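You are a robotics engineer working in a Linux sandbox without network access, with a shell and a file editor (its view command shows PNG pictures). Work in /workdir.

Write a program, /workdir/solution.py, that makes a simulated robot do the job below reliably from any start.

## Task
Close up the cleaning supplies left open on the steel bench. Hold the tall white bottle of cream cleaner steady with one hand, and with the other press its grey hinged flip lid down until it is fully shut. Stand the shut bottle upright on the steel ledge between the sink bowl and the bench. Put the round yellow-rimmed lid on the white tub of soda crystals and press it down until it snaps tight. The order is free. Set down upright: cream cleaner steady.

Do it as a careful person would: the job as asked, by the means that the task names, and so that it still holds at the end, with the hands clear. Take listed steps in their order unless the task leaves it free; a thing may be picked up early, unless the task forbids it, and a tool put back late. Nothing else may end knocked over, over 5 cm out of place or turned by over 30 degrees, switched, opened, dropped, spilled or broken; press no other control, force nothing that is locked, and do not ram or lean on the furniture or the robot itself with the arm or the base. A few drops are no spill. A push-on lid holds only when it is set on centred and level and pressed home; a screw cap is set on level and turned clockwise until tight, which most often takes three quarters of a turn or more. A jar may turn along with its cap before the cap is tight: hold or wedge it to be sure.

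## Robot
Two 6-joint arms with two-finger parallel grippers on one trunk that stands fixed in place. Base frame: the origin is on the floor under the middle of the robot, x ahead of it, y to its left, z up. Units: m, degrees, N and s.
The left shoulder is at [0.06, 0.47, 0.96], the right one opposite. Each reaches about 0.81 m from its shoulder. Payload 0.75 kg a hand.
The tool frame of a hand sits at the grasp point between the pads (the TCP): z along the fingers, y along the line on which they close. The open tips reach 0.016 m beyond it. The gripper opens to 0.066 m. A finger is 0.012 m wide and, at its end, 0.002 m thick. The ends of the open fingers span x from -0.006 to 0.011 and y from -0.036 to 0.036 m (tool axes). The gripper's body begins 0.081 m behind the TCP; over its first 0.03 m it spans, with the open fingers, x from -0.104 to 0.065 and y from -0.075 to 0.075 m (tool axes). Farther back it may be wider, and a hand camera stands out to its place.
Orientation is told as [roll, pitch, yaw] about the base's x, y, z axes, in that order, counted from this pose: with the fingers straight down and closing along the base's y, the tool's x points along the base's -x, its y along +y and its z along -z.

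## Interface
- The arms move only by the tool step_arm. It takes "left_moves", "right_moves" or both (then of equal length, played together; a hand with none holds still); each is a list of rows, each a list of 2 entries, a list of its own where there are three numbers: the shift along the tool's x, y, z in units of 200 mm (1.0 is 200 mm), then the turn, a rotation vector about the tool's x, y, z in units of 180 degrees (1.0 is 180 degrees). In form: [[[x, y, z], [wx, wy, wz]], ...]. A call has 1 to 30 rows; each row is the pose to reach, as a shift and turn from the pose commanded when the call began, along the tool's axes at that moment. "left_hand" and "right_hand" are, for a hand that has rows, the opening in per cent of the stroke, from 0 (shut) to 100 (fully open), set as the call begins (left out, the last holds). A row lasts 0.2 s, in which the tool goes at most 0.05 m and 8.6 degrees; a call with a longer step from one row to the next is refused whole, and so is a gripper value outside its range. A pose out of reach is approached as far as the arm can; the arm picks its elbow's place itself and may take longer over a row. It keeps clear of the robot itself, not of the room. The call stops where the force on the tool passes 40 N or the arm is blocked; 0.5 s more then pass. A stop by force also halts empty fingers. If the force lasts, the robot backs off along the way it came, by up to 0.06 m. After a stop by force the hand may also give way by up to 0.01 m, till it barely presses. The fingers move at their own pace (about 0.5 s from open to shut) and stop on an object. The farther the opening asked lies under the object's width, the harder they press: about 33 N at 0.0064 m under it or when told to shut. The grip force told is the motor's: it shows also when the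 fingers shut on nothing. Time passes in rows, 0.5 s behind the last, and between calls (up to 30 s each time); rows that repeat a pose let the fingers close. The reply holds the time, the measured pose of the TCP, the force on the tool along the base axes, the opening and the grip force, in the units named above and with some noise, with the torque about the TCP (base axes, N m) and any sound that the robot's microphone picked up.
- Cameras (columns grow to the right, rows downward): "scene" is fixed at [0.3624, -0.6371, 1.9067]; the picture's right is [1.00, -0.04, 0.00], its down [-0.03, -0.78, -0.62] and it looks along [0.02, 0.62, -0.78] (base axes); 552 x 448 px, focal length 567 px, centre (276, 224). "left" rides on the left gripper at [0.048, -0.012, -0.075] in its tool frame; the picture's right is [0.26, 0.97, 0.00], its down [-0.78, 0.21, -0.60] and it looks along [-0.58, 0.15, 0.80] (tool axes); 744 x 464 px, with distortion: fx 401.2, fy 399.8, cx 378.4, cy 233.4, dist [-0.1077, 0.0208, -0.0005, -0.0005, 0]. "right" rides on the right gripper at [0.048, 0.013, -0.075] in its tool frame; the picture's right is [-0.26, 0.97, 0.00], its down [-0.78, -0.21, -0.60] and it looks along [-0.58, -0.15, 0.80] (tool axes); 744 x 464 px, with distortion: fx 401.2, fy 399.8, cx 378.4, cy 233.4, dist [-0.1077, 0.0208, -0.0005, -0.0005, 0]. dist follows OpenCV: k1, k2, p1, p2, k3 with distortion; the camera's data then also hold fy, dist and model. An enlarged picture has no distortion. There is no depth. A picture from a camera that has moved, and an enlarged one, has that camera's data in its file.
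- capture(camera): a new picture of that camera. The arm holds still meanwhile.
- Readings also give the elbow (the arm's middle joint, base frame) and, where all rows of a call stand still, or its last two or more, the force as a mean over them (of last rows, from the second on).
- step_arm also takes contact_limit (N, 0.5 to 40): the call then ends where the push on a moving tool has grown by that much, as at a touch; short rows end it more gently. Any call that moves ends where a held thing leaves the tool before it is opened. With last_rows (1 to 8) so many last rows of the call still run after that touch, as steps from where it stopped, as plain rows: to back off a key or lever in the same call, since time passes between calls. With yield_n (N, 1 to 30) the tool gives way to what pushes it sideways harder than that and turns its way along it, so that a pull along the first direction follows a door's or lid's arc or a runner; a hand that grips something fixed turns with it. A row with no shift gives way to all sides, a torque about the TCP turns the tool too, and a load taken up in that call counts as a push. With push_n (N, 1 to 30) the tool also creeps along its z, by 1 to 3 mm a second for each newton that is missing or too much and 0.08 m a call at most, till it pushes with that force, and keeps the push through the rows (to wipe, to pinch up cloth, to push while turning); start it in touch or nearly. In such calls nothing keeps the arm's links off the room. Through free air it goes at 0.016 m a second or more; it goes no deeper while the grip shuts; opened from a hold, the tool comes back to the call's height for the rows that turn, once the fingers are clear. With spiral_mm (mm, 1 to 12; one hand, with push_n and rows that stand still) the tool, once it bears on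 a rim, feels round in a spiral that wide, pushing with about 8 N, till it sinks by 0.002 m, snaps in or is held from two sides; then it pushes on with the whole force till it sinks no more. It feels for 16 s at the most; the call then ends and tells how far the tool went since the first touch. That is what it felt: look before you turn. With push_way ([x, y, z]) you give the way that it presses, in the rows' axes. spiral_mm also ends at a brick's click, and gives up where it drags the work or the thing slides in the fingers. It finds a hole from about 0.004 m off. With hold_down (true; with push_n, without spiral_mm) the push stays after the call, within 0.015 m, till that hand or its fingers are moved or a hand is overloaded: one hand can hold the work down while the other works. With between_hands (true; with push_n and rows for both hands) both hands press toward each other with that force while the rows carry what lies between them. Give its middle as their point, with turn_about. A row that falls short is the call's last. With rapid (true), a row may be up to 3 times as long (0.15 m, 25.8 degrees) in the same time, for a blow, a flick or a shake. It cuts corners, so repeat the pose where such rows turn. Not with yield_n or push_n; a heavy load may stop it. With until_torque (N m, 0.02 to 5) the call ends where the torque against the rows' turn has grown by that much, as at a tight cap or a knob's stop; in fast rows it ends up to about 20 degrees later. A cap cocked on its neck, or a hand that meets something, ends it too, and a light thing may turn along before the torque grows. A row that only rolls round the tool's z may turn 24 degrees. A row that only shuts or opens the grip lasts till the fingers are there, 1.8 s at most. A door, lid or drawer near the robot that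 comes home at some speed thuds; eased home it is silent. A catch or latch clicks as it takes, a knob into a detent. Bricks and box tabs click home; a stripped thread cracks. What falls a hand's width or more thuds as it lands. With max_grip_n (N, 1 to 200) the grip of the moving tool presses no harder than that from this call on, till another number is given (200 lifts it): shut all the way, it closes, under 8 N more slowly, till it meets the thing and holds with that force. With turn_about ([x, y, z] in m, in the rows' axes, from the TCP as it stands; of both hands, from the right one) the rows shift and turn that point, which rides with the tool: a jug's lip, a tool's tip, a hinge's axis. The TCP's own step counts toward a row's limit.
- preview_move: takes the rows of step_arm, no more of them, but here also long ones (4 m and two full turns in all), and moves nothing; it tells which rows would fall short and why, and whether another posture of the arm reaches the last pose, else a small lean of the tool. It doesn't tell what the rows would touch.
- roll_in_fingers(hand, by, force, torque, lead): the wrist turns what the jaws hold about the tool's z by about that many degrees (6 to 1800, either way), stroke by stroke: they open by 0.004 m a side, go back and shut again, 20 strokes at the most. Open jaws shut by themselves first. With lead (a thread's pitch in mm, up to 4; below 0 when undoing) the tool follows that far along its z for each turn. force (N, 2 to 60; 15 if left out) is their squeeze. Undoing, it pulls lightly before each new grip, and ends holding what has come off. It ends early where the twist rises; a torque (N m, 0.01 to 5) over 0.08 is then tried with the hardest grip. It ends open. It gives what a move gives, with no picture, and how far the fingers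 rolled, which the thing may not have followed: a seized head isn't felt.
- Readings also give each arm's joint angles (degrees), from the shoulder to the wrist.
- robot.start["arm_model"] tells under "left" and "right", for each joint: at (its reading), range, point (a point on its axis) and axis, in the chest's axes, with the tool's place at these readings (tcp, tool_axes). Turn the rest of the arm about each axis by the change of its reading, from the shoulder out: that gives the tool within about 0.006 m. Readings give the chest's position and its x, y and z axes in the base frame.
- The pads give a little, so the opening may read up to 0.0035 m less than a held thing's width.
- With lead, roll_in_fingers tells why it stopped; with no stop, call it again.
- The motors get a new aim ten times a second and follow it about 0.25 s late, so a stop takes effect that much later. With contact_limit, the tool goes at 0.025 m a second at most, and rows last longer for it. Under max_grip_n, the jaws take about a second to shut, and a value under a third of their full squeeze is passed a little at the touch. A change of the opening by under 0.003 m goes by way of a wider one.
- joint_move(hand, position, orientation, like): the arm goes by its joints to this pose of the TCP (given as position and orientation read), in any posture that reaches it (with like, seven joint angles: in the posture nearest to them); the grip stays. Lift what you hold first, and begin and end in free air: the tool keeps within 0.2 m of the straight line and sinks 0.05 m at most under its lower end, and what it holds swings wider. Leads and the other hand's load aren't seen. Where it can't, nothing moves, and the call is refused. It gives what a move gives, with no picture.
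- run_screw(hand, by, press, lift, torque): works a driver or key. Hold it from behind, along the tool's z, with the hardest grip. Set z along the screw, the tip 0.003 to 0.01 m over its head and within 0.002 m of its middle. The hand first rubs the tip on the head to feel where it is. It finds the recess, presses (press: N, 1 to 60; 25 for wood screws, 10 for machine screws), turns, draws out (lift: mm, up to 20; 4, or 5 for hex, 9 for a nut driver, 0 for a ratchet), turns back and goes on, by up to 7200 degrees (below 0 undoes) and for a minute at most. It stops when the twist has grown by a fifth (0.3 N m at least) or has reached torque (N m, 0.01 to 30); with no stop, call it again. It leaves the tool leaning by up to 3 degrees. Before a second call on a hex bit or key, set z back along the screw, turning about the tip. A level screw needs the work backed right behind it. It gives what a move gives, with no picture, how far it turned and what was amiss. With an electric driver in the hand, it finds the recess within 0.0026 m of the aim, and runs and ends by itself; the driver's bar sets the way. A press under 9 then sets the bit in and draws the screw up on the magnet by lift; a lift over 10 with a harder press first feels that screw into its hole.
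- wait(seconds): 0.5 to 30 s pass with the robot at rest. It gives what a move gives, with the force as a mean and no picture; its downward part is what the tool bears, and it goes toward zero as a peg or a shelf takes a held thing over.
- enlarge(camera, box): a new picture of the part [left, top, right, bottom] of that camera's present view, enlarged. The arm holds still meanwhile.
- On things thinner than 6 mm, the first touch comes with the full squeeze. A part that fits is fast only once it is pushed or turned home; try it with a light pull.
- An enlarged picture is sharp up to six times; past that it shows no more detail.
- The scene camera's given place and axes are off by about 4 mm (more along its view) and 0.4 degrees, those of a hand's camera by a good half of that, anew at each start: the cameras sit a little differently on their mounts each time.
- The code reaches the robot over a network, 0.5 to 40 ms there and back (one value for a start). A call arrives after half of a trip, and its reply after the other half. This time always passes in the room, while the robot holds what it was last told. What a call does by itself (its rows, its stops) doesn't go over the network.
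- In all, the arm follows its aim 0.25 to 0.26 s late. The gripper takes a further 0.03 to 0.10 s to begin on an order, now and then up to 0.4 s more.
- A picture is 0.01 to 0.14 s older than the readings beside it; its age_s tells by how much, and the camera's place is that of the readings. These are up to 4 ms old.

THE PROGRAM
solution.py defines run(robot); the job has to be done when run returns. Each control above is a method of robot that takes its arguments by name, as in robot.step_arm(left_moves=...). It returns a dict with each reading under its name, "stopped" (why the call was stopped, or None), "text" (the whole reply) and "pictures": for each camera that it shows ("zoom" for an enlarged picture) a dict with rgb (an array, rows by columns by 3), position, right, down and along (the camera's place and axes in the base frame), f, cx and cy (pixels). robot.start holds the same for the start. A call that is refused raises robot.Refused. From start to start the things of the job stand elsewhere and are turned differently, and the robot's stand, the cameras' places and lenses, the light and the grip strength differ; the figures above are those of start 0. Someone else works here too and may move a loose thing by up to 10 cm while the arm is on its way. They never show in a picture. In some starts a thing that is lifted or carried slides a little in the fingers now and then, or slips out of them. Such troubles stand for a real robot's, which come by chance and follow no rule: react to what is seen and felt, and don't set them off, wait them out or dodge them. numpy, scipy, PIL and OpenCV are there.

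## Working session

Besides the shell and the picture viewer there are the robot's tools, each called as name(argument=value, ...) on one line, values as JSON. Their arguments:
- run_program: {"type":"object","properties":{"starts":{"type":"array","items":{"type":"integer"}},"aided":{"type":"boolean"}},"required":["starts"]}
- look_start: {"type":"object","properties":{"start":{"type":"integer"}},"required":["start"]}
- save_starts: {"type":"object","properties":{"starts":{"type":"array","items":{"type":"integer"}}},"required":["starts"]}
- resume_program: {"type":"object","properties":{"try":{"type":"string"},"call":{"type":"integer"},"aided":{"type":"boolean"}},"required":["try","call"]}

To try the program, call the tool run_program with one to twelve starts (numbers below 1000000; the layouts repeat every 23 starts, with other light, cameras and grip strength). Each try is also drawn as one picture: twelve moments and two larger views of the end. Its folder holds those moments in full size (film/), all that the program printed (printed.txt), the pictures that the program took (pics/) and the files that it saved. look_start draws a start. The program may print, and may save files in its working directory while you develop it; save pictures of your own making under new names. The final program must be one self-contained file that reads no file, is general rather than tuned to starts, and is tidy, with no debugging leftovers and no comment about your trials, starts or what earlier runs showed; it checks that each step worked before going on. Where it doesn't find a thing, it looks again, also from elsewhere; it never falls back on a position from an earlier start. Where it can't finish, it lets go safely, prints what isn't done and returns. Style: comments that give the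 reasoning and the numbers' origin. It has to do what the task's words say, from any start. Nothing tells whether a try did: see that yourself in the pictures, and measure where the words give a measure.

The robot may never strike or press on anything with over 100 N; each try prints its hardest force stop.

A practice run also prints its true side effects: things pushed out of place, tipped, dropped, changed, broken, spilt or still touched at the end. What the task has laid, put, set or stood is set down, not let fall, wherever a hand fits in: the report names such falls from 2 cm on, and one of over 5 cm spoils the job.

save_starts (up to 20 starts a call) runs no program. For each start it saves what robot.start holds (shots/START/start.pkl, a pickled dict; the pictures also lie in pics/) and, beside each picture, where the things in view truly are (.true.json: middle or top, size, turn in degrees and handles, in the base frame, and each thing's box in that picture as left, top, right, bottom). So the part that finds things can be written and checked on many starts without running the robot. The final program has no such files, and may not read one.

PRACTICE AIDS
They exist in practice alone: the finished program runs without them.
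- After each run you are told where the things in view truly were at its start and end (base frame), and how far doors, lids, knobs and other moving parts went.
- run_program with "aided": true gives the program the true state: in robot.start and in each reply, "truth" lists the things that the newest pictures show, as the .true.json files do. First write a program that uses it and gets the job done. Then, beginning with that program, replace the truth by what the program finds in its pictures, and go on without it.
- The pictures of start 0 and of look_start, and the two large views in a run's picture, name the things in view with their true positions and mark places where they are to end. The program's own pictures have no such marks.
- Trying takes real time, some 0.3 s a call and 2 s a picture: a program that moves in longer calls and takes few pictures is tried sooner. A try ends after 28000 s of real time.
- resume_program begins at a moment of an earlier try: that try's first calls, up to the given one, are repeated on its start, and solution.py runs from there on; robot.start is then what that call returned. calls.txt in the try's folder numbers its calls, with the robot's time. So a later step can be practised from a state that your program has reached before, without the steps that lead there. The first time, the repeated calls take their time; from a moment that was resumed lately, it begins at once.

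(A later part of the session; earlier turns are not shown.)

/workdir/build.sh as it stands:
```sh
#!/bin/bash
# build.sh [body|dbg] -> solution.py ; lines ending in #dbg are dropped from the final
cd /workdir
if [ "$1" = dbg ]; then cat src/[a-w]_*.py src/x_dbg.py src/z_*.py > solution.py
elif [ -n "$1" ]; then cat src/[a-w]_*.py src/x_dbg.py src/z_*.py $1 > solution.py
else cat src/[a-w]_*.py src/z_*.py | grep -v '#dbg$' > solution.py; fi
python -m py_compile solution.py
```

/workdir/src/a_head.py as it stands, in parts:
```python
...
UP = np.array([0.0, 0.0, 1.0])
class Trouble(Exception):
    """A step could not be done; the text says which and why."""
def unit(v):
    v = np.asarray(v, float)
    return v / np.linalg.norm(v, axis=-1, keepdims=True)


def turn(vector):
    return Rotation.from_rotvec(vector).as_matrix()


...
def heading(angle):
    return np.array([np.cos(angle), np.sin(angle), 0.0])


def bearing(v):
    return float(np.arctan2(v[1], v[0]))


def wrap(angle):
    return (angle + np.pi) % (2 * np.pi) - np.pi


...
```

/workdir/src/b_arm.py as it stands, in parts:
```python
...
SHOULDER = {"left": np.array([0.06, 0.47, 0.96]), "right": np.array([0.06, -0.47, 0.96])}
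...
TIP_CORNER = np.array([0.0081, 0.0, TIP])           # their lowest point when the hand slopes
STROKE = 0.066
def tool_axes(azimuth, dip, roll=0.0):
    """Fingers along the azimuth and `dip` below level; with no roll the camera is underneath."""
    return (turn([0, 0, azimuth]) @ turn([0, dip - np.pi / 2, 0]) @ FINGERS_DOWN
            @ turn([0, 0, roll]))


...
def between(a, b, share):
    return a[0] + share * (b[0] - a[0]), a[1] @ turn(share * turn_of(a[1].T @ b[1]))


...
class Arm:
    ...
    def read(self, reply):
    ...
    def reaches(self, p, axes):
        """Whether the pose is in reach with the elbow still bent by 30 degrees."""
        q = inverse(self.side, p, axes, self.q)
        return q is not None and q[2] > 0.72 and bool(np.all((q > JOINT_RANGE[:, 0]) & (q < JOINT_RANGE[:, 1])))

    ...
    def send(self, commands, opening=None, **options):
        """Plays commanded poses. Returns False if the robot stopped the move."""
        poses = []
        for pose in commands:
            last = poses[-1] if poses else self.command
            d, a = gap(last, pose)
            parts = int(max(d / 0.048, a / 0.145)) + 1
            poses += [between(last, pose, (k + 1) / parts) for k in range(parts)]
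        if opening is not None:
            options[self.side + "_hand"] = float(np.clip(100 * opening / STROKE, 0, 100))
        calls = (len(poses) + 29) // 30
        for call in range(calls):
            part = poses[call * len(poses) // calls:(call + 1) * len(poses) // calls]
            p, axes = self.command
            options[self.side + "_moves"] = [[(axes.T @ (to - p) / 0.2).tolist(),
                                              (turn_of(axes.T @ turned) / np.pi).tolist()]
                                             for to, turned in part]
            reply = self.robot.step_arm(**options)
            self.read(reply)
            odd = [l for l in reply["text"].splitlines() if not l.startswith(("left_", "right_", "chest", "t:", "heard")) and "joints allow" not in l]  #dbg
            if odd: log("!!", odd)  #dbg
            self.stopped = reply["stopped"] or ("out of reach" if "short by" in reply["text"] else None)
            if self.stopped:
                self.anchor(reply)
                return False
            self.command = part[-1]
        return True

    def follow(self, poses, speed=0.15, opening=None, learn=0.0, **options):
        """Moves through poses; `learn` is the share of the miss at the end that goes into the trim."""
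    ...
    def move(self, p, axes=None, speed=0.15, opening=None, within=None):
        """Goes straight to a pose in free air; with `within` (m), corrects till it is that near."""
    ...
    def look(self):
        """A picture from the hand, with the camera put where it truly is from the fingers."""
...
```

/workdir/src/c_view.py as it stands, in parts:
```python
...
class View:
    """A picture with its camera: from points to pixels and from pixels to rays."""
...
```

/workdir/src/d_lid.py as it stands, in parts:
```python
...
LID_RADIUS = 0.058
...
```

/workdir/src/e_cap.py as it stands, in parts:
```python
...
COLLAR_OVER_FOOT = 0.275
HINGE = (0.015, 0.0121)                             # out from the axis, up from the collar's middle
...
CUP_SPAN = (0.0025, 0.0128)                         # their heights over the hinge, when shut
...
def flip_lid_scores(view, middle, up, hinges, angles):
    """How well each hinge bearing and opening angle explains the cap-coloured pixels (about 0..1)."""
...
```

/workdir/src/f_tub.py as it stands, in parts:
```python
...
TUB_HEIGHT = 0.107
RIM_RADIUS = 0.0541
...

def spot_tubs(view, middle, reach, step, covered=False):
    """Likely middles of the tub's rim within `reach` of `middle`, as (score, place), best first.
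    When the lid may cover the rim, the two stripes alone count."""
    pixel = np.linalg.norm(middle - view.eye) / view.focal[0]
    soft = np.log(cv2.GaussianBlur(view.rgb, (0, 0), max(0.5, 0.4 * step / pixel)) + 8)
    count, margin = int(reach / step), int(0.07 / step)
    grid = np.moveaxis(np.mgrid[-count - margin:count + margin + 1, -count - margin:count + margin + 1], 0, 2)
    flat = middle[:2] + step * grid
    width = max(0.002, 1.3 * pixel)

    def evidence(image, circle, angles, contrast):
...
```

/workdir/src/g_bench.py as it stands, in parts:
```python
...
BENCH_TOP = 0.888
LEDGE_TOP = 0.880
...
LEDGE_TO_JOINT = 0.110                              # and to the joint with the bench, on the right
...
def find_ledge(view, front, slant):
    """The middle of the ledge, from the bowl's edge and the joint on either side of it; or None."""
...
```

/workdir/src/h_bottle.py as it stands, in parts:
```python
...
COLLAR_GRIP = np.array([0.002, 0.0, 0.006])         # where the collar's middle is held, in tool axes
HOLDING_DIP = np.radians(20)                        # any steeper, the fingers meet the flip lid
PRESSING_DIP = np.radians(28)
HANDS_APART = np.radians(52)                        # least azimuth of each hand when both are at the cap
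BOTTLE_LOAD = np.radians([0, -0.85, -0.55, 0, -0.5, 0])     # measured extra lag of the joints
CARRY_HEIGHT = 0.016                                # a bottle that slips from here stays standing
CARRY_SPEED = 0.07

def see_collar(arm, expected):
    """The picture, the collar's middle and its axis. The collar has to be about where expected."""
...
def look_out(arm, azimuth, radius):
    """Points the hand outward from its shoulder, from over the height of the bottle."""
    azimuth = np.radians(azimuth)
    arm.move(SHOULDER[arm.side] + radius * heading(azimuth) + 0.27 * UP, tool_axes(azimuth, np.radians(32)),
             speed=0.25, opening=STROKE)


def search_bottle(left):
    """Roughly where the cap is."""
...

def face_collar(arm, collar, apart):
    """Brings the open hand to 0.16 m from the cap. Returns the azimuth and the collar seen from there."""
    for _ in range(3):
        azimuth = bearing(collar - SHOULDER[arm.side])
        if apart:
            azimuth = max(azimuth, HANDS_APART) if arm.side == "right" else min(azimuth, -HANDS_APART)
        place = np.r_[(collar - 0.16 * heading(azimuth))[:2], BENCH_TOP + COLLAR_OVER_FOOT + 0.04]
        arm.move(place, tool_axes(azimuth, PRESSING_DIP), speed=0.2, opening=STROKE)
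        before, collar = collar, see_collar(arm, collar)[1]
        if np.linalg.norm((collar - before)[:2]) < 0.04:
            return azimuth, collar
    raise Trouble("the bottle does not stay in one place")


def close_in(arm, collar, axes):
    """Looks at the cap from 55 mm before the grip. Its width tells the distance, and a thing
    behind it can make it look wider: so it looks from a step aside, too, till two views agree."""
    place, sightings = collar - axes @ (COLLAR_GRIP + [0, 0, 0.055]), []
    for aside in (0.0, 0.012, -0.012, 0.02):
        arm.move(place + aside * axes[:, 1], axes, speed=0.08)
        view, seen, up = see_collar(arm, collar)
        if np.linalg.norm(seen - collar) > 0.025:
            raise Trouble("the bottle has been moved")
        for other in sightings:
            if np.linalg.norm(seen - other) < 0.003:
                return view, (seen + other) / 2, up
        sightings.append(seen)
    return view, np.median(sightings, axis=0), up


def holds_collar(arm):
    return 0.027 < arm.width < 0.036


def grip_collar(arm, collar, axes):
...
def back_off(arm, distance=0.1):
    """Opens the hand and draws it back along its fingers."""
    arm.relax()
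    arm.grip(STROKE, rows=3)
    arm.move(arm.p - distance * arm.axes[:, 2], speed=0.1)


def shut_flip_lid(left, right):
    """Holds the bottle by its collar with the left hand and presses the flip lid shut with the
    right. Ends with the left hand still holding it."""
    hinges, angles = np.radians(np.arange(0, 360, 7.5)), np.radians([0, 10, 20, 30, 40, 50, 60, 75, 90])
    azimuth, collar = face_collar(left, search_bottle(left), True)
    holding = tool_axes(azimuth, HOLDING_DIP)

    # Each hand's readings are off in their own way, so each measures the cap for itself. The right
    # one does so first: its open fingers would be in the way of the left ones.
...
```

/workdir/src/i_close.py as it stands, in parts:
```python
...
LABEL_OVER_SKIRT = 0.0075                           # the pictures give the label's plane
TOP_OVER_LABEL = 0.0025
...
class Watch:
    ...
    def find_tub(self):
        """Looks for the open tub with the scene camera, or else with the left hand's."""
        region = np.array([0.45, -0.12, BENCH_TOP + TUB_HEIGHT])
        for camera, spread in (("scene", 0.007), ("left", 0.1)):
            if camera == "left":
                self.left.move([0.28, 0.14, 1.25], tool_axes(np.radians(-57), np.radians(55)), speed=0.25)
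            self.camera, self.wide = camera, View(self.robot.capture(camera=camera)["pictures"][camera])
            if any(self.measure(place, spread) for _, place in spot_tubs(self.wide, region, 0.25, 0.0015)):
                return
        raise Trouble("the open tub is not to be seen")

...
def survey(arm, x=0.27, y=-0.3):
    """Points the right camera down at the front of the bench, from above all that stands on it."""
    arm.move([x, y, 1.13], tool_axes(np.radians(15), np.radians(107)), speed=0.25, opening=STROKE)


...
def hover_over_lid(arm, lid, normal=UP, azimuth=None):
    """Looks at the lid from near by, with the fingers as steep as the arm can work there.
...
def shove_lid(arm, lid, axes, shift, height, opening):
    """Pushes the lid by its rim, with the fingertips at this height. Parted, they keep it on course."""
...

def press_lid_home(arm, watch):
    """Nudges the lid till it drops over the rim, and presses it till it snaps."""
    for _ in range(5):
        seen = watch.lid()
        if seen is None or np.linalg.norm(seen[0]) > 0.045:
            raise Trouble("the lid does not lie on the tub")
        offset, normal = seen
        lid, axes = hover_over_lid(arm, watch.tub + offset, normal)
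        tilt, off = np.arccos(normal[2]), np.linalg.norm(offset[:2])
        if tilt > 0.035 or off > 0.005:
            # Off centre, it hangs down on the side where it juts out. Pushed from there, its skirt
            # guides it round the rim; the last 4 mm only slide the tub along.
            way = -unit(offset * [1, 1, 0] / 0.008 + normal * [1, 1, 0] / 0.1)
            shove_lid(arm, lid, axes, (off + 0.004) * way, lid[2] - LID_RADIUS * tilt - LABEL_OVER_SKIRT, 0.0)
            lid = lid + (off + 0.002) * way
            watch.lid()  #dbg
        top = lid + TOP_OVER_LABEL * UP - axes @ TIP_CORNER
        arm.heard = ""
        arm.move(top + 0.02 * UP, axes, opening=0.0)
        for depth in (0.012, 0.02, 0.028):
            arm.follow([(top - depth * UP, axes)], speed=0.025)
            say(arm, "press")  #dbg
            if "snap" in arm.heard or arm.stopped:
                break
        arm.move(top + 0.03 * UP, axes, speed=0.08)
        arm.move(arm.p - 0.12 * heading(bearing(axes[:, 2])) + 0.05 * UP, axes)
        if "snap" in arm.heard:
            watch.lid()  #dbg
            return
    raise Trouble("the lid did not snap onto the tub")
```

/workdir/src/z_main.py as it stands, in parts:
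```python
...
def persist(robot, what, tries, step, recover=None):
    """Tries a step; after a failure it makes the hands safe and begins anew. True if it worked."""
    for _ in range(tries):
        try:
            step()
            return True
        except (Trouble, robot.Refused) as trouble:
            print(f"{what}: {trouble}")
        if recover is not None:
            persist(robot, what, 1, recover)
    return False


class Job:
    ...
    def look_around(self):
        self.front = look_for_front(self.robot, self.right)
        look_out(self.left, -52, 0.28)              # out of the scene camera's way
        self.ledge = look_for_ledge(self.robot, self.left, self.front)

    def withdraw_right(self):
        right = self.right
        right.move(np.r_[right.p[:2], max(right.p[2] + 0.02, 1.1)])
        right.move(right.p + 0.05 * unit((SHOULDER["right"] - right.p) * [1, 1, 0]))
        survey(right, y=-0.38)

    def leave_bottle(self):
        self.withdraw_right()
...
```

```bash
cd /workdir && python - <<'E'
s=open('src/h_bottle.py').read()
s=s.replace('''PRESSING_DIP = np.radians(28)
''','''PRESSING_DIPS = np.radians([28, 24, 20, 16])        # flatter reaches farther; at 12 the finger lies flat
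''')
s=s.replace("CARRY_SPEED = 0.07","CARRY_SPEED = 0.05")
i=s.index('def face_collar'); j=s.index('def close_in')
s=s[:i]+'''def azimuth_to(arm, collar):
    """Straight out from the shoulder, but leaving room for the other hand at the cap."""
    azimuth = bearing(collar - SHOULDER[arm.side])
    return max(azimuth, HANDS_APART) if arm.side == "right" else min(azimuth, -HANDS_APART)


def face_collar(arm, collar, azimuth):
    """Brings the open hand to 0.16 m from the cap and returns the collar as seen from there."""
    for _ in range(3):
        place = np.r_[(collar - 0.16 * heading(azimuth))[:2], BENCH_TOP + COLLAR_OVER_FOOT + 0.04]
        arm.move(place, tool_axes(azimuth, PRESSING_DIPS[0]), speed=0.2, opening=STROKE)
        before, collar = collar, see_collar(arm, collar)[1]
        if np.linalg.norm((collar - before)[:2]) < 0.04:
            return collar
    raise Trouble("the bottle does not stay in one place")


'''+s[j:]
i=s.index('def shut_flip_lid')
s=s[:i]+'''def take_bottle(left, collar):
    """Grips the collar with the arm pointing straight at it, as it carries best."""
    azimuth = bearing(collar - SHOULDER[left.side])
    holding = tool_axes(azimuth, HOLDING_DIP)
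    grip_collar(left, close_in(left, face_collar(left, collar, azimuth), holding)[1], holding)


def set_bottle_down(arm, height):
    """Lowers the held bottle till it stands, from about this height of the hand on, and lets go."""
    for depth in (0.012, 0.024, 0.036):
        if not holds_collar(arm):
            break
        goal = np.r_[arm.p[:2], height - depth]
        arm.follow([(goal, arm.axes)], speed=0.025)
        say(arm, "down", height - depth)  #dbg
        if arm.p[2] > goal[2] + 0.006:
            break
    back_off(arm, 0.075)


def carry_bottle(arm, way, ledge):
    """Carries the held bottle low through these places, stands it at the last and lets go."""
    start, held = arm.pose

    def pose(place):
        axes = turn([0, 0, bearing(place - SHOULDER[arm.side]) - bearing(held[:, 2])]) @ held
        return np.r_[(place - axes @ COLLAR_GRIP)[:2], start[2] + CARRY_HEIGHT], axes

    def surface(y):
        return LEDGE_TOP if y > ledge[1] - LEDGE_TO_JOINT + 0.03 else BENCH_TOP

    arm.load = BOTTLE_LOAD
    try:
        for leg in [(start + CARRY_HEIGHT * UP, held), *map(pose, way)]:
            for _ in range(4):
                # After a stop the arm has sagged: lift again before going on.
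                lift = [(np.r_[arm.p[:2], leg[0][2]], arm.axes)] if arm.stopped else []
                arrived = arm.follow(lift + [leg], CARRY_SPEED, learn=0.5)
                say(arm, "carry", round(1000 * (arm.p[2] - start[2])))  #dbg
                if not holds_collar(arm):
                    raise Trouble("the bottle slipped out of the fingers")
                if arrived and abs(arm.p[2] - leg[0][2]) < 0.005:
                    break
            if not arrived:
                raise Trouble(f"the bottle met something: {arm.stopped}")
    finally:
        set_bottle_down(arm, start[2] + surface(arm.p[1]) - surface(start[1]))


def pressing_axes(right, collar, spare=0.0):
    """The steepest hand that reaches over the cap and `spare` farther, or None."""
    azimuth = azimuth_to(right, collar)
    beyond = np.r_[(collar + (0.02 + spare) * heading(azimuth))[:2], BENCH_TOP + COLLAR_OVER_FOOT + 0.08]
    hands = (tool_axes(azimuth, dip) for dip in PRESSING_DIPS)
    return next((axes for axes in hands if right.reaches(beyond, axes)), None)


def bring_in_reach(left, right, collar, front, ledge):
    """Moves a bottle that the right hand can't reach to the nearest free place where it can."""
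    scene = View(left.robot.capture(camera="scene")["pictures"]["scene"])
    tub = spot_tubs(scene, TUB_REGION, 0.25, 0.0015)[0][1]
    shifts = np.mgrid[-0.25:0.05:0.01, -0.25:0.01:0.01, 0:1].reshape(3, -1).T
    for shift in sorted(shifts, key=np.linalg.norm):
        # The bottle's foot reaches 0.042 m from its axis; 0.03 m more allow for what is seen wrong.
        place = collar + shift
        path = collar + np.linspace(0.3, 1, 8)[:, None] * shift
        if (place[0] > front + 0.072 and place[1] < ledge[1] - LEDGE_TO_JOINT - 0.05
                and np.linalg.norm((path - tub)[:, :2], axis=1).min() > RIM_RADIUS + 0.072
                and pressing_axes(right, place, spare=0.02) is not None):
            log("bring to", place, "tub", tub)  #dbg
            take_bottle(left, collar)
            carry_bottle(left, [place], ledge)
            return place
    raise Trouble("there is no free place where both hands reach the bottle")


def press_flip_lid(right, shut, axes, hinge):
    """Presses the flip lid down to where the hand is at `shut`. True if it got there."""
    # Pressed from straight above, a lid this far open may fall back: sweep it over from the hinge's side.
    back = heading(hinge)
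    right.move(shut + 0.03 * back + 0.03 * UP, axes, speed=0.08, within=0.002)
    right.follow([(shut - 0.004 * back, axes)], speed=0.03)
    say(right, "swept")  #dbg
    for depth in (0.008, 0.014, 0.02):              # the arm gives about 1 mm for each newton
        right.follow([(shut - 0.004 * back - depth * UP, axes)], speed=0.02)
        say(right, "pressed", round(1000 * (right.p[2] - shut[2]), 1))  #dbg
        if "click" in right.heard or right.stopped:
            break
    home = abs(right.p[2] - shut[2]) < 0.005
    right.move(shut + 0.02 * UP, axes, speed=0.06)
    return home


def shut_flip_lid(left, right, front, ledge):
    """Holds the bottle by its collar with the left hand and presses the flip lid shut with the
    right. Ends with the left hand still holding it."""
    collar = search_bottle(left)
    collar = face_collar(left, collar, azimuth_to(left, collar))
    if pressing_axes(right, collar) is None:
        collar = bring_in_reach(left, right, collar, front, ledge)
        collar = face_collar(left, collar, azimuth_to(left, collar))
    holding, pressing = tool_axes(azimuth_to(left, collar), HOLDING_DIP), pressing_axes(right, collar, spare=-0.01)
    if pressing is None:
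        raise Trouble("the bottle stands out of the right hand's reach")

    # Each hand's readings are off in their own way, so each measures the cap for itself. The right
    # one does so first: its open fingers would be in the way of the left ones.
    azimuth = azimuth_to(right, collar)
    view, cap, up = close_in(right, face_collar(right, collar, azimuth), pressing)
    if np.linalg.norm((cap - collar)[:2]) > 0.045:
        raise Trouble("the bottle has been moved")
    hinges, angles = np.radians(np.arange(0, 360, 7.5)), np.radians([0, 10, 20, 30, 40, 50, 60, 75, 90])
    scores = flip_lid_scores(view, cap, up, hinges, angles)
    shut = cap + (HINGE[1] + CUP_SPAN[1]) * UP - pressing @ TIP_CORNER
    waiting = shut - 0.07 * heading(azimuth) + 0.035 * UP
    right.move(waiting, pressing, opening=0.0)

    view, collar, up = close_in(left, collar, holding)
    scores += flip_lid_scores(view, collar, up, hinges, angles)
    hinge, angle = np.unravel_index(scores.argmax(), scores.shape)
    log("hinge", np.degrees(wrap(hinges[hinge])).round(), "open", np.degrees(angles[angle]).round(), scores.max().round(2), "dip", np.degrees(np.arcsin(-pressing[2, 2])).round())  #dbg
    grip_collar(left, collar, holding)
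    right.heard = ""
    home = press_flip_lid(right, shut, pressing, hinges[hinge])
    right.move(waiting - 0.06 * heading(azimuth), pressing)
    # A catch that had taken before gives no click.
    if "click" not in right.heard and not (angles[angle] == 0 and home):
        raise Trouble("the flip lid did not click shut")


def stand_on_ledge(left, ledge):
    """Takes the bottle, held or not, to the ledge and checks that it stands there."""
    # The side toward the bench has the more room; 0.68 m is as far as the arm carries well.
    goal = ledge - [0, 0.005, 0]
    goal[0] = min(goal[0], SHOULDER["left"][0] + np.sqrt(0.68 ** 2 - (goal - SHOULDER["left"])[1] ** 2))
    if not holds_collar(left):
        take_bottle(left, search_bottle(left))
    # First across to the ledge, then along it: the dish rack stands in the corner between.
    carry_bottle(left, [np.r_[min(left.p[0], goal[0]), goal[1:]], goal], ledge)
    _, collar, up = see_collar(left, left.p + left.axes @ (COLLAR_GRIP + [0, 0, 0.075]))
    log("stands", np.round(1000 * (collar - goal)), up); tell(left.robot, "bottle", "flip lid", cam="left")  #dbg
    if abs(collar[1] - goal[1]) > 0.025 or abs(collar[0] - goal[0]) > 0.05 or up[2] < np.cos(0.2):
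        raise Trouble("the bottle does not stand upright on the ledge")


def look_for_ledge(robot, left, front):
    """The ledge in the scene camera, or else in the left hand's; that hand has to be empty."""
    look_out(left, -52, 0.28)                       # clear of the lines that are looked for
    ledge = find_ledge(View(robot.capture(camera="scene")["pictures"]["scene"]), front, 0.012)
    if ledge is None:
        left.move(*left.home, speed=0.25)
        left.move([front + 0.08, 0.29, 1.06], tool_axes(np.radians(-25), np.radians(65)), opening=0.0)
        ledge = find_ledge(left.look(), front, 0.1)
        left.move(*left.home, opening=STROKE)
    log("ledge", ledge)  #dbg
    if ledge is None:
        raise Trouble("the ledge is not to be seen")
    return ledge


'''
open('src/h_bottle.py','w').write(s)

s=open('src/f_tub.py').read()
s=s.replace('''

def spot_tubs(''','''TUB_REGION = np.array([0.45, -0.12, 0.995])         # the rim is looked for within 0.25 m of this


def spot_tubs(''',1)
open('src/f_tub.py','w').write(s)

s=open('src/i_close.py').read()
s=s.replace('''        region = np.array([0.45, -0.12, BENCH_TOP + TUB_HEIGHT])
''','').replace("spot_tubs(self.wide, region, 0.25","spot_tubs(self.wide, TUB_REGION, 0.25")
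i=s.index('def press_lid_home')
s=s[:i]+'''def press_lid_home(arm, watch):
    """Nudges the lid till it drops over the rim, and presses it till it snaps."""
    presses_seated = 0
    for _ in range(6):
        arm.move(*arm.home, speed=0.25)             # out of the watching camera's way
        seen = watch.lid()
        if seen is None or np.linalg.norm(seen[0]) > 0.045:
            raise Trouble("the lid does not lie on the tub")
        offset, normal = seen
        tilt, off = np.arccos(normal[2]), np.linalg.norm(offset[:2])
        seated = tilt < 0.03 and off < 0.008
        # Seated and twice pressed with some 30 N, it is home even if the snap went unheard.
        if seated and ("snap" in arm.heard or presses_seated >= 2):
            return
        presses_seated = presses_seated + 1 if seated else 0
        lid, axes = hover_over_lid(arm, watch.tub + offset, normal)
        if not seated:
            # Off centre, it hangs down on the side where it juts out. Pushed from there, its skirt
            # guides it round the rim; the last 6 mm only slide the tub along.
            way = -unit(offset * [1, 1, 0] / 0.008 + normal * [1, 1, 0] / 0.1)
            shove_lid(arm, lid, axes, (off + 0.006) * way, lid[2] - LID_RADIUS * tilt - LABEL_OVER_SKIRT, 0.0)
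            lid = lid + (off + 0.002) * way
        top = lid + TOP_OVER_LABEL * UP - axes @ TIP_CORNER
        arm.heard = ""
        arm.move(top + 0.02 * UP, axes, opening=0.0)
        for depth in (0.012, 0.02, 0.028):
            arm.follow([(top - depth * UP, axes)], speed=0.025)
            say(arm, "press")  #dbg
            if "snap" in arm.heard or arm.stopped:
                break
        arm.move(top + 0.06 * UP, axes, speed=0.08)
    raise Trouble("the lid did not snap onto the tub")


'''
open('src/i_close.py','w').write(s)

s=open('src/z_main.py').read()
s=s.replace('''        look_out(self.left, -52, 0.28)              # out of the scene camera's way
''','')
s=s.replace('''        survey(right, y=-0.38)

    def leave''','''        right.move(*right.home, speed=0.25)

    def leave''')
s=s.replace('''        survey(right, y=-0.38)
        if not watch''','''        right.move(*right.home, speed=0.25)
        if not watch''')
s=s.replace("shut_flip_lid(left, right)","shut_flip_lid(left, right, job.front, job.ledge)")
s=s.replace('''            print(f"{what}: {trouble}")
''','''            print(f"{what}: {trouble}")
            log(f"TROUBLE {what}: {trouble}")  #dbg
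''')
open('src/z_main.py','w').write(s)
s=open('src/b_arm.py').read()
s=s.replace('"chest", "t:", "heard"))','"chest", "t:", "heard", "stops so far"))')
open('src/b_arm.py','w').write(s)
E
cat > src/x_dbg.py <<'E'
np.set_printoptions(precision=4,suppress=True,linewidth=200)
import pickle
D=np.radians
def log(*x):
    with open('log.txt','a') as f: print(*x,file=f)
def truth(reply): return {t['name']:t for t in reply.get('truth',[])}
def say(a,tag='',*more):
    log(tag,a.side,a.p,'c-p',np.round((a.command[0]-a.p)*1000),'F',a.force.round(),'w',a.width,'q',np.round(np.degrees(a.q)),a.stopped or '',a.heard,*more)
def tell(robot,*names,cam='scene'):
    if 'truth' not in robot.start: return
    T=truth(robot.capture(camera=cam))
    for k,t in T.items():
        if any(k.endswith(n) for n in names) and not (k.endswith('flip lid') and 'flip lid' not in names): log('      TRUE',k,{k:v for k,v in t.items() if k in('centre','tilt','now')})


E
cat > tools/sum.py <<'E'
import sys,glob,re
for d in sorted(glob.glob(f'/workdir/runs/{sys.argv[1]}_*'),key=lambda d:int(d.split('start')[1])):
    f=glob.glob(d+'/**/log.txt',recursive=True)
    L=open(f[0]).read().splitlines() if f else []
    n=lambda k:sum(l.startswith(k) for l in L)
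    print(d.split('/')[-1],'search',n('search'),'collar',n('  collar'),'bring',n('bring'),'shoves',n('shoved'),'drags',n('dragged'),'press',n('press '),'thud' if any('thud' in l for l in L) else '',*[l for l in L if l.startswith('hinge')])
    for l in L:
        if l.startswith(('TROUBLE','!!')): print('     ',l[:200])
E
./build.sh dbg
```

```text
(no output)
```

run_program(starts=[3,7,8,9,12,13,19,22], aided=true)

```text
start 3: the program ran to its end; ended at 158 s after 116 calls; force stops 0; side effects: none; picture: runs/030_start3/film.png
truly, at the start (base frame, m): cream cleaner bottle middle [0.416, 0.089, 1.036], turned -179.0 degrees; cream cleaner flip lid middle [0.424, 0.079, 1.193], turned to 50.0 degrees (shut 0.0, open 165.0); sink ledge top [0.59, 0.295, 0.88], turned -90.0 degrees; soda crystals tub middle [0.37, -0.062, 0.942], turned -161.0 degrees; teaspoon middle [0.53, -0.535, 0.895], turned -88.0 degrees; lid middle [0.37, -0.23, 0.893], turned -90.0 degrees; dish brush middle [0.578, -0.43, 0.908], turned 86.0 degrees; cereal bowl middle [0.585, -0.68, 0.922], turned -90.0 degrees
truly, at the end (base frame, m): cream cleaner bottle middle [0.588, 0.282, 1.028], turned -150.0 degrees; cream cleaner flip lid middle [0.588, 0.282, 1.177], turned to -0.0 degrees (shut 0.0, open 165.0); soda crystals tub middle [0.37, -0.062, 0.942], turned -162.0 degrees; teaspoon middle [0.53, -0.535, 0.895], turned -88.0 degrees; dish brush middle [0.578, -0.43, 0.908], turned 86.0 degrees; cereal bowl middle [0.585, -0.68, 0.922], turned -90.0 degrees; lid middle [0.37, -0.062, 0.994], turned -91.0 degrees
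truly, parts that move: cream cleaner flip lid turns from 0 (shut) to 165 (open) degrees: 50 at the start, -0 to 50 on the way, -0 at the end; dish soap dispenser push pad slides from 0 (shut) to 12 (open) mm: -0 at the start, -0 to -0 on the way, -0 at the end; spray trigger turns from 0 (shut) to 20 (open) degrees: -0 at the start, -0 to -0 on the way, -0 at the end; tap lever turns from 0 (shut) to 38 (open) degrees: 0 at the start, 0 to 0 on the way, 0 at the end; tap spout turns from -55 (shut) to 55 (open) degrees: 0 at the start, 0 to 0 on the way, 0 at the end
All done.

start 7: the program ran to its end; ended at 209 s after 149 calls; force stops 0; side effects: none; picture: runs/030_start7/film.png
truly, at the start (base frame, m): cream cleaner bottle middle [0.485, 0.039, 1.036], turned 76.0 degrees; cream cleaner flip lid middle [0.474, 0.034, 1.193], turned to 50.0 degrees (shut 0.0, open 165.0); sink ledge top [0.69, 0.195, 0.88], turned -90.0 degrees; soda crystals tub middle [0.512, -0.161, 0.942], turned -109.0 degrees; lid middle [0.47, -0.33, 0.893], turned -90.0 degrees
truly, at the end (base frame, m): cream cleaner bottle middle [0.677, 0.201, 1.028], turned 95.0 degrees; cream cleaner flip lid middle [0.677, 0.201, 1.177], turned to -0.0 degrees (shut 0.0, open 165.0); soda crystals tub middle [0.526, -0.147, 0.942], turned -106.0 degrees; lid middle [0.526, -0.147, 0.994], turned -83.0 degrees
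truly, parts that move: cream cleaner flip lid turns from 0 (shut) to 165 (open) degrees: 50 at the start, -0 to 50 on the way, -0 at the end; dish soap dispenser push pad slides from 0 (shut) to 12 (open) mm: -0 at the start, -0 to -0 on the way, -0 at the end; spray trigger turns from 0 (shut) to 20 (open) degrees: -0 at the start, -0 to -0 on the way, -0 at the end; tap lever turns from 0 (shut) to 38 (open) degrees: 0 at the start, 0 to 0 on the way, 0 at the end; tap spout turns from -55 (shut) to 55 (open) degrees: 0 at the start, 0 to 0 on the way, 0 at the end; glasswasher start button slides from 0 (shut) to 2 (open) mm: -0 at the start, -0 to -0 on the way, -0 at the end; glasswasher program dial turns from 0 (shut) to 240 (open) degrees: 0 at the start, 0 to 0 on the way, 0 at the end
All done.

start 8: the program ran to its end; ended at 188 s after 136 calls; force stops 0; side effects: none; picture: runs/030_start8/film.png
truly, at the start (base frame, m): cream cleaner bottle middle [0.526, 0.044, 1.036], turned -58.0 degrees; cream cleaner flip lid middle [0.53, 0.056, 1.193], turned to 50.0 degrees (shut 0.0, open 165.0); sink ledge top [0.69, 0.245, 0.88], turned -90.0 degrees; soda crystals tub middle [0.464, -0.12, 0.942], turned 132.0 degrees; lid middle [0.47, -0.28, 0.893], turned -90.0 degrees; teaspoon middle [0.63, -0.585, 0.895], turned -88.0 degrees
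truly, at the end (base frame, m): cream cleaner bottle middle [0.68, 0.241, 1.028], turned -33.0 degrees; cream cleaner flip lid middle [0.68, 0.24, 1.177], turned to -0.0 degrees (shut 0.0, open 165.0); soda crystals tub middle [0.467, -0.118, 0.942], turned 132.0 degrees; lid middle [0.467, -0.118, 0.994], turned -88.0 degrees; teaspoon middle [0.63, -0.585, 0.895], turned -88.0 degrees
truly, parts that move: cream cleaner flip lid turns from 0 (shut) to 165 (open) degrees: 50 at the start, -0 to 50 on the way, -0 at the end; dish soap dispenser push pad slides from 0 (shut) to 12 (open) mm: -0 at the start, -0 to -0 on the way, -0 at the end; spray trigger turns from 0 (shut) to 20 (open) degrees: -0 at the start, -0 to -0 on the way, -0 at the end; tap spout turns from -55 (shut) to 55 (open) degrees: 0 at the start, 0 to 0 on the way, 0 at the end; glasswasher start button slides from 0 (shut) to 2 (open) mm: -0 at the start, -0 to -0 on the way, -0 at the end; glasswasher power button slides from 0 (shut) to 2 (open) mm: -0 at the start, -0 to -0 on the way, -0 at the end
tub: the tub's lid is not where it was
All done.

start 9: the program ran to its end; ended at 173 s after 145 calls; force stops 0; side effects: tub with lid/cap on the floor; picture: runs/030_start9/film.png
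truly, at the start (base frame, m): cream cleaner bottle middle [0.401, 0.096, 1.036], turned 52.0 degrees; cream cleaner flip lid middle [0.389, 0.096, 1.193], turned to 50.0 degrees (shut 0.0, open 165.0); sink ledge top [0.64, 0.245, 0.88], turned -90.0 degrees; soda crystals tub middle [0.411, -0.128, 0.942], turned 105.0 degrees; lid middle [0.42, -0.28, 0.893], turned -90.0 degrees; teaspoon middle [0.58, -0.585, 0.895], turned -88.0 degrees; dish brush middle [0.628, -0.48, 0.908], turned 86.0 degrees
truly, at the end (base frame, m): cream cleaner bottle middle [0.644, 0.251, 1.028], turned 88.0 degrees; cream cleaner flip lid middle [0.644, 0.252, 1.177], turned to -0.0 degrees (shut 0.0, open 165.0); soda crystals tub middle [0.411, -0.128, 0.942], turned 105.0 degrees; teaspoon middle [0.58, -0.585, 0.895], turned -88.0 degrees; dish brush middle [0.628, -0.48, 0.908], turned 86.0 degrees
truly, parts that move: cream cleaner flip lid turns from 0 (shut) to 165 (open) degrees: 50 at the start, -0 to 50 on the way, -0 at the end; dish soap dispenser push pad slides from 0 (shut) to 12 (open) mm: -0 at the start, -0 to -0 on the way, -0 at the end; spray trigger turns from 0 (shut) to 20 (open) degrees: -0 at the start, -0 to -0 on the way, -0 at the end; tap lever turns from 0 (shut) to 38 (open) degrees: 0 at the start, 0 to 0 on the way, 0 at the end; tap spout turns from -55 (shut) to 55 (open) degrees: 0 at the start, 0 to 0 on the way, 0 at the end; glasswasher program dial turns from 0 (shut) to 240 (open) degrees: 0 at the start, 0 to 0 on the way, 0 at the end; top drawer slides from 0 (shut) to 420 (open) mm: 0 at the start, 0 to 0 on the way, 0 at the end
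tub: the lid slipped out of the fingers
tub: the tub's lid is not to be seen on the bench
tub: the tub's lid is not to be seen on the bench
tub: the tub's lid is not to be seen on the bench
Not done: the tub is not closed

start 12: the program ran to its end; ended at 145 s after 97 calls; force stops 0; side effects: none; picture: runs/030_start12/film.png
truly, at the start (base frame, m): cream cleaner bottle middle [0.275, -0.08, 1.036], turned 152.0 degrees; cream cleaner flip lid middle [0.277, -0.092, 1.193], turned to 50.0 degrees (shut 0.0, open 165.0); soda crystals tub middle [0.418, -0.121, 0.942], turned -100.0 degrees; lid middle [0.37, -0.28, 0.893], turned -90.0 degrees; teaspoon middle [0.53, -0.585, 0.895], turned -88.0 degrees; dish brush middle [0.578, -0.48, 0.908], turned 86.0 degrees
truly, at the end (base frame, m): cream cleaner bottle middle [0.598, 0.24, 1.028], turned -170.0 degrees; cream cleaner flip lid middle [0.598, 0.24, 1.177], turned to -0.0 degrees (shut 0.0, open 165.0); soda crystals tub middle [0.422, -0.12, 0.942], turned -101.0 degrees; teaspoon middle [0.53, -0.585, 0.895], turned -88.0 degrees; dish brush middle [0.578, -0.48, 0.908], turned 86.0 degrees; lid middle [0.422, -0.12, 0.994], turned -91.0 degrees
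truly, parts that move: cream cleaner flip lid turns from 0 (shut) to 165 (open) degrees: 50 at the start, -0 to 50 on the way, -0 at the end; spray trigger turns from 0 (shut) to 20 (open) degrees: -0 at the start, -0 to -0 on the way, -0 at the end; tap spout turns from -55 (shut) to 55 (open) degrees: 0 at the start, 0 to 0 on the way, 0 at the end; dish soap dispenser push pad slides from 0 (shut) to 12 (open) mm: -0 at the start, -0 to -0 on the way, -0 at the end
All done.

start 13: the program ran to its end; ended at 157 s after 114 calls; force stops 0; side effects: none; picture: runs/030_start13/film.png
truly, at the start (base frame, m): cream cleaner bottle middle [0.419, 0.114, 1.036], turned 131.0 degrees; cream cleaner flip lid middle [0.417, 0.102, 1.193], turned to 50.0 degrees (shut 0.0, open 165.0); sink ledge top [0.59, 0.295, 0.88], turned -90.0 degrees; soda crystals tub middle [0.372, -0.075, 0.942], turned 40.0 degrees; teaspoon middle [0.53, -0.535, 0.895], turned -88.0 degrees; lid middle [0.37, -0.23, 0.893], turned -90.0 degrees; dish brush middle [0.578, -0.43, 0.908], turned 86.0 degrees; cereal bowl middle [0.585, -0.68, 0.922], turned -90.0 degrees
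truly, at the end (base frame, m): cream cleaner bottle middle [0.603, 0.289, 1.028], turned 155.0 degrees; cream cleaner flip lid middle [0.602, 0.289, 1.177], turned to -0.0 degrees (shut 0.0, open 165.0); soda crystals tub middle [0.375, -0.075, 0.942], turned 40.0 degrees; teaspoon middle [0.53, -0.535, 0.895], turned -88.0 degrees; dish brush middle [0.578, -0.43, 0.908], turned 86.0 degrees; cereal bowl middle [0.585, -0.68, 0.922], turned -90.0 degrees; lid middle [0.375, -0.075, 0.994], turned -92.0 degrees
truly, parts that move: cream cleaner flip lid turns from 0 (shut) to 165 (open) degrees: 50 at the start, -0 to 50 on the way, -0 at the end; dish soap dispenser push pad slides from 0 (shut) to 12 (open) mm: -0 at the start, -0 to -0 on the way, -0 at the end; spray trigger turns from 0 (shut) to 20 (open) degrees: -0 at the start, -0 to -0 on the way, -0 at the end; tap spout turns from -55 (shut) to 55 (open) degrees: 0 at the start, 0 to 0 on the way, 0 at the end; glasswasher program dial turns from 0 (shut) to 240 (open) degrees: 0 at the start, 0 to 0 on the way, 0 at the end; top drawer slides from 0 (shut) to 420 (open) mm: 0 at the start, 0 to 0 on the way, 0 at the end
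All done.

start 19: the program ran to its end; ended at 159 s after 116 calls; force stops 0; side effects: none; picture: runs/030_start19/film.png
truly, at the start (base frame, m): cream cleaner bottle middle [0.513, 0.085, 1.036], turned 54.0 degrees; cream cleaner flip lid middle [0.501, 0.085, 1.193], turned to 50.0 degrees (shut 0.0, open 165.0); sink ledge top [0.64, 0.245, 0.88], turned -90.0 degrees; soda crystals tub middle [0.387, -0.108, 0.942], turned 132.0 degrees; lid middle [0.42, -0.28, 0.893], turned -90.0 degrees; teaspoon middle [0.58, -0.585, 0.895], turned -88.0 degrees; dish brush middle [0.628, -0.48, 0.908], turned 86.0 degrees
truly, at the end (base frame, m): cream cleaner bottle middle [0.632, 0.23, 1.028], turned 73.0 degrees; cream cleaner flip lid middle [0.632, 0.23, 1.177], turned to -0.0 degrees (shut 0.0, open 165.0); soda crystals tub middle [0.387, -0.107, 0.942], turned 132.0 degrees; lid middle [0.387, -0.107, 0.994], turned -91.0 degrees; teaspoon middle [0.58, -0.585, 0.895], turned -88.0 degrees; dish brush middle [0.628, -0.48, 0.908], turned 86.0 degrees
truly, parts that move: cream cleaner flip lid turns from 0 (shut) to 165 (open) degrees: 50 at the start, -0 to 50 on the way, -0 at the end; dish soap dispenser push pad slides from 0 (shut) to 12 (open) mm: -0 at the start, -0 to -0 on the way, -0 at the end; tap lever turns from 0 (shut) to 38 (open) degrees: 0 at the start, 0 to 0 on the way, 0 at the end; tap spout turns from -55 (shut) to 55 (open) degrees: 0 at the start, 0 to 0 on the way, 0 at the end; spray trigger turns from 0 (shut) to 20 (open) degrees: -0 at the start, -0 to -0 on the way, -0 at the end; top drawer slides from 0 (shut) to 420 (open) mm: 0 at the start, 0 to 0 on the way, 0 at the end; glasswasher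 program dial turns from 0 (shut) to 240 (open) degrees: 0 at the start, 0 to 0 on the way, 0 at the end; glasswasher power button slides from 0 (shut) to 2 (open) mm: -0 at the start, -0 to -0 on the way, -0 at the end
All done.

start 22: the program ran to its end; ended at 172 s after 146 calls; force stops 0; side effects: tub with lid/cap on the floor; picture: runs/030_start22/film.png
truly, at the start (base frame, m): cream cleaner bottle middle [0.533, 0.014, 1.036], turned -171.0 degrees; cream cleaner flip lid middle [0.542, 0.006, 1.193], turned to 50.0 degrees (shut 0.0, open 165.0); soda crystals tub middle [0.393, -0.126, 0.942], turned 25.0 degrees; lid middle [0.42, -0.33, 0.893], turned -90.0 degrees; dish brush middle [0.628, -0.53, 0.908], turned 86.0 degrees; teaspoon middle [0.58, -0.635, 0.895], turned -88.0 degrees
truly, at the end (base frame, m): cream cleaner bottle middle [0.628, 0.205, 1.028], turned -142.0 degrees; cream cleaner flip lid middle [0.628, 0.205, 1.177], turned to -0.0 degrees (shut 0.0, open 165.0); soda crystals tub middle [0.393, -0.126, 0.942], turned 25.0 degrees; dish brush middle [0.628, -0.53, 0.908], turned 86.0 degrees; teaspoon middle [0.58, -0.635, 0.895], turned -88.0 degrees
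truly, parts that move: cream cleaner flip lid turns from 0 (shut) to 165 (open) degrees: 50 at the start, -0 to 50 on the way, -0 at the end; dish soap dispenser push pad slides from 0 (shut) to 12 (open) mm: -0 at the start, -0 to -0 on the way, -0 at the end; spray trigger turns from 0 (shut) to 20 (open) degrees: -0 at the start, -0 to -0 on the way, -0 at the end; tap lever turns from 0 (shut) to 38 (open) degrees: 0 at the start, 0 to 0 on the way, 0 at the end; tap spout turns from -55 (shut) to 55 (open) degrees: 0 at the start, 0 to 0 on the way, 0 at the end; top drawer slides from 0 (shut) to 420 (open) mm: 0 at the start, 0 to 0 on the way, 0 at the end
tub: the tub's lid is not where it was
tub: the tub's lid is not to be seen on the bench
tub: the tub's lid is not to be seen on the bench
tub: the tub's lid is not to be seen on the bench
Not done: the tub is not closed
```

```bash
cd /workdir && python tools/sum.py 030 | head -80; ls runs | tail -12; wc -l src/*.py
```

```text
030_start3 search 1 collar 13 bring 1 shoves 2 drags 0 press 2  hinge -60.0 open 50.0 1.45 dip 24.0
030_start7 search 1 collar 13 bring 1 shoves 3 drags 0 press 11  hinge -165.0 open 50.0 1.6 dip 24.0
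030_start8 search 1 collar 14 bring 1 shoves 2 drags 0 press 2  hinge 60.0 open 50.0 1.62 dip 24.0
      TROUBLE tub: the tub's lid is not where it was
030_start9 search 1 collar 13 bring 1 shoves 1 drags 0 press 0  hinge -180.0 open 50.0 1.55 dip 24.0
      TROUBLE tub: the lid slipped out of the fingers
      TROUBLE tub: the tub's lid is not to be seen on the bench
      TROUBLE tub: the tub's lid is not to be seen on the bench
      TROUBLE tub: the tub's lid is not to be seen on the bench
030_start12 search 1 collar 8 bring 0 shoves 2 drags 0 press 2  hinge -75.0 open 50.0 1.98 dip 28.0
030_start13 search 1 collar 13 bring 1 shoves 2 drags 0 press 2  hinge -105.0 open 50.0 1.92 dip 20.0
030_start19 search 1 collar 13 bring 1 shoves 2 drags 0 press 1  hinge 172.0 open 50.0 1.64 dip 28.0
030_start22 search 1 collar 13 bring 1 shoves 2 drags 0 press 0  hinge -52.0 open 50.0 1.37 dip 24.0
      TROUBLE tub: the tub's lid is not where it was
      TROUBLE tub: the tub's lid is not to be seen on the bench
      TROUBLE tub: the tub's lid is not to be seen on the bench
      TROUBLE tub: the tub's lid is not to be seen on the bench
029_start2
029_start3
029_start5
029_start6
030_start12
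030_start13
030_start19
030_start22
030_start3
030_start7
030_start8
030_start9
   47 src/a_head.py
  208 src/b_arm.py
  105 src/c_view.py
   80 src/d_lid.py
  167 src/e_cap.py
   66 src/f_tub.py
   68 src/g_bench.py
  257 src/h_bottle.py
  318 src/i_close.py
   15 src/x_dbg.py
   59 src/z_main.py
 1390 total
```

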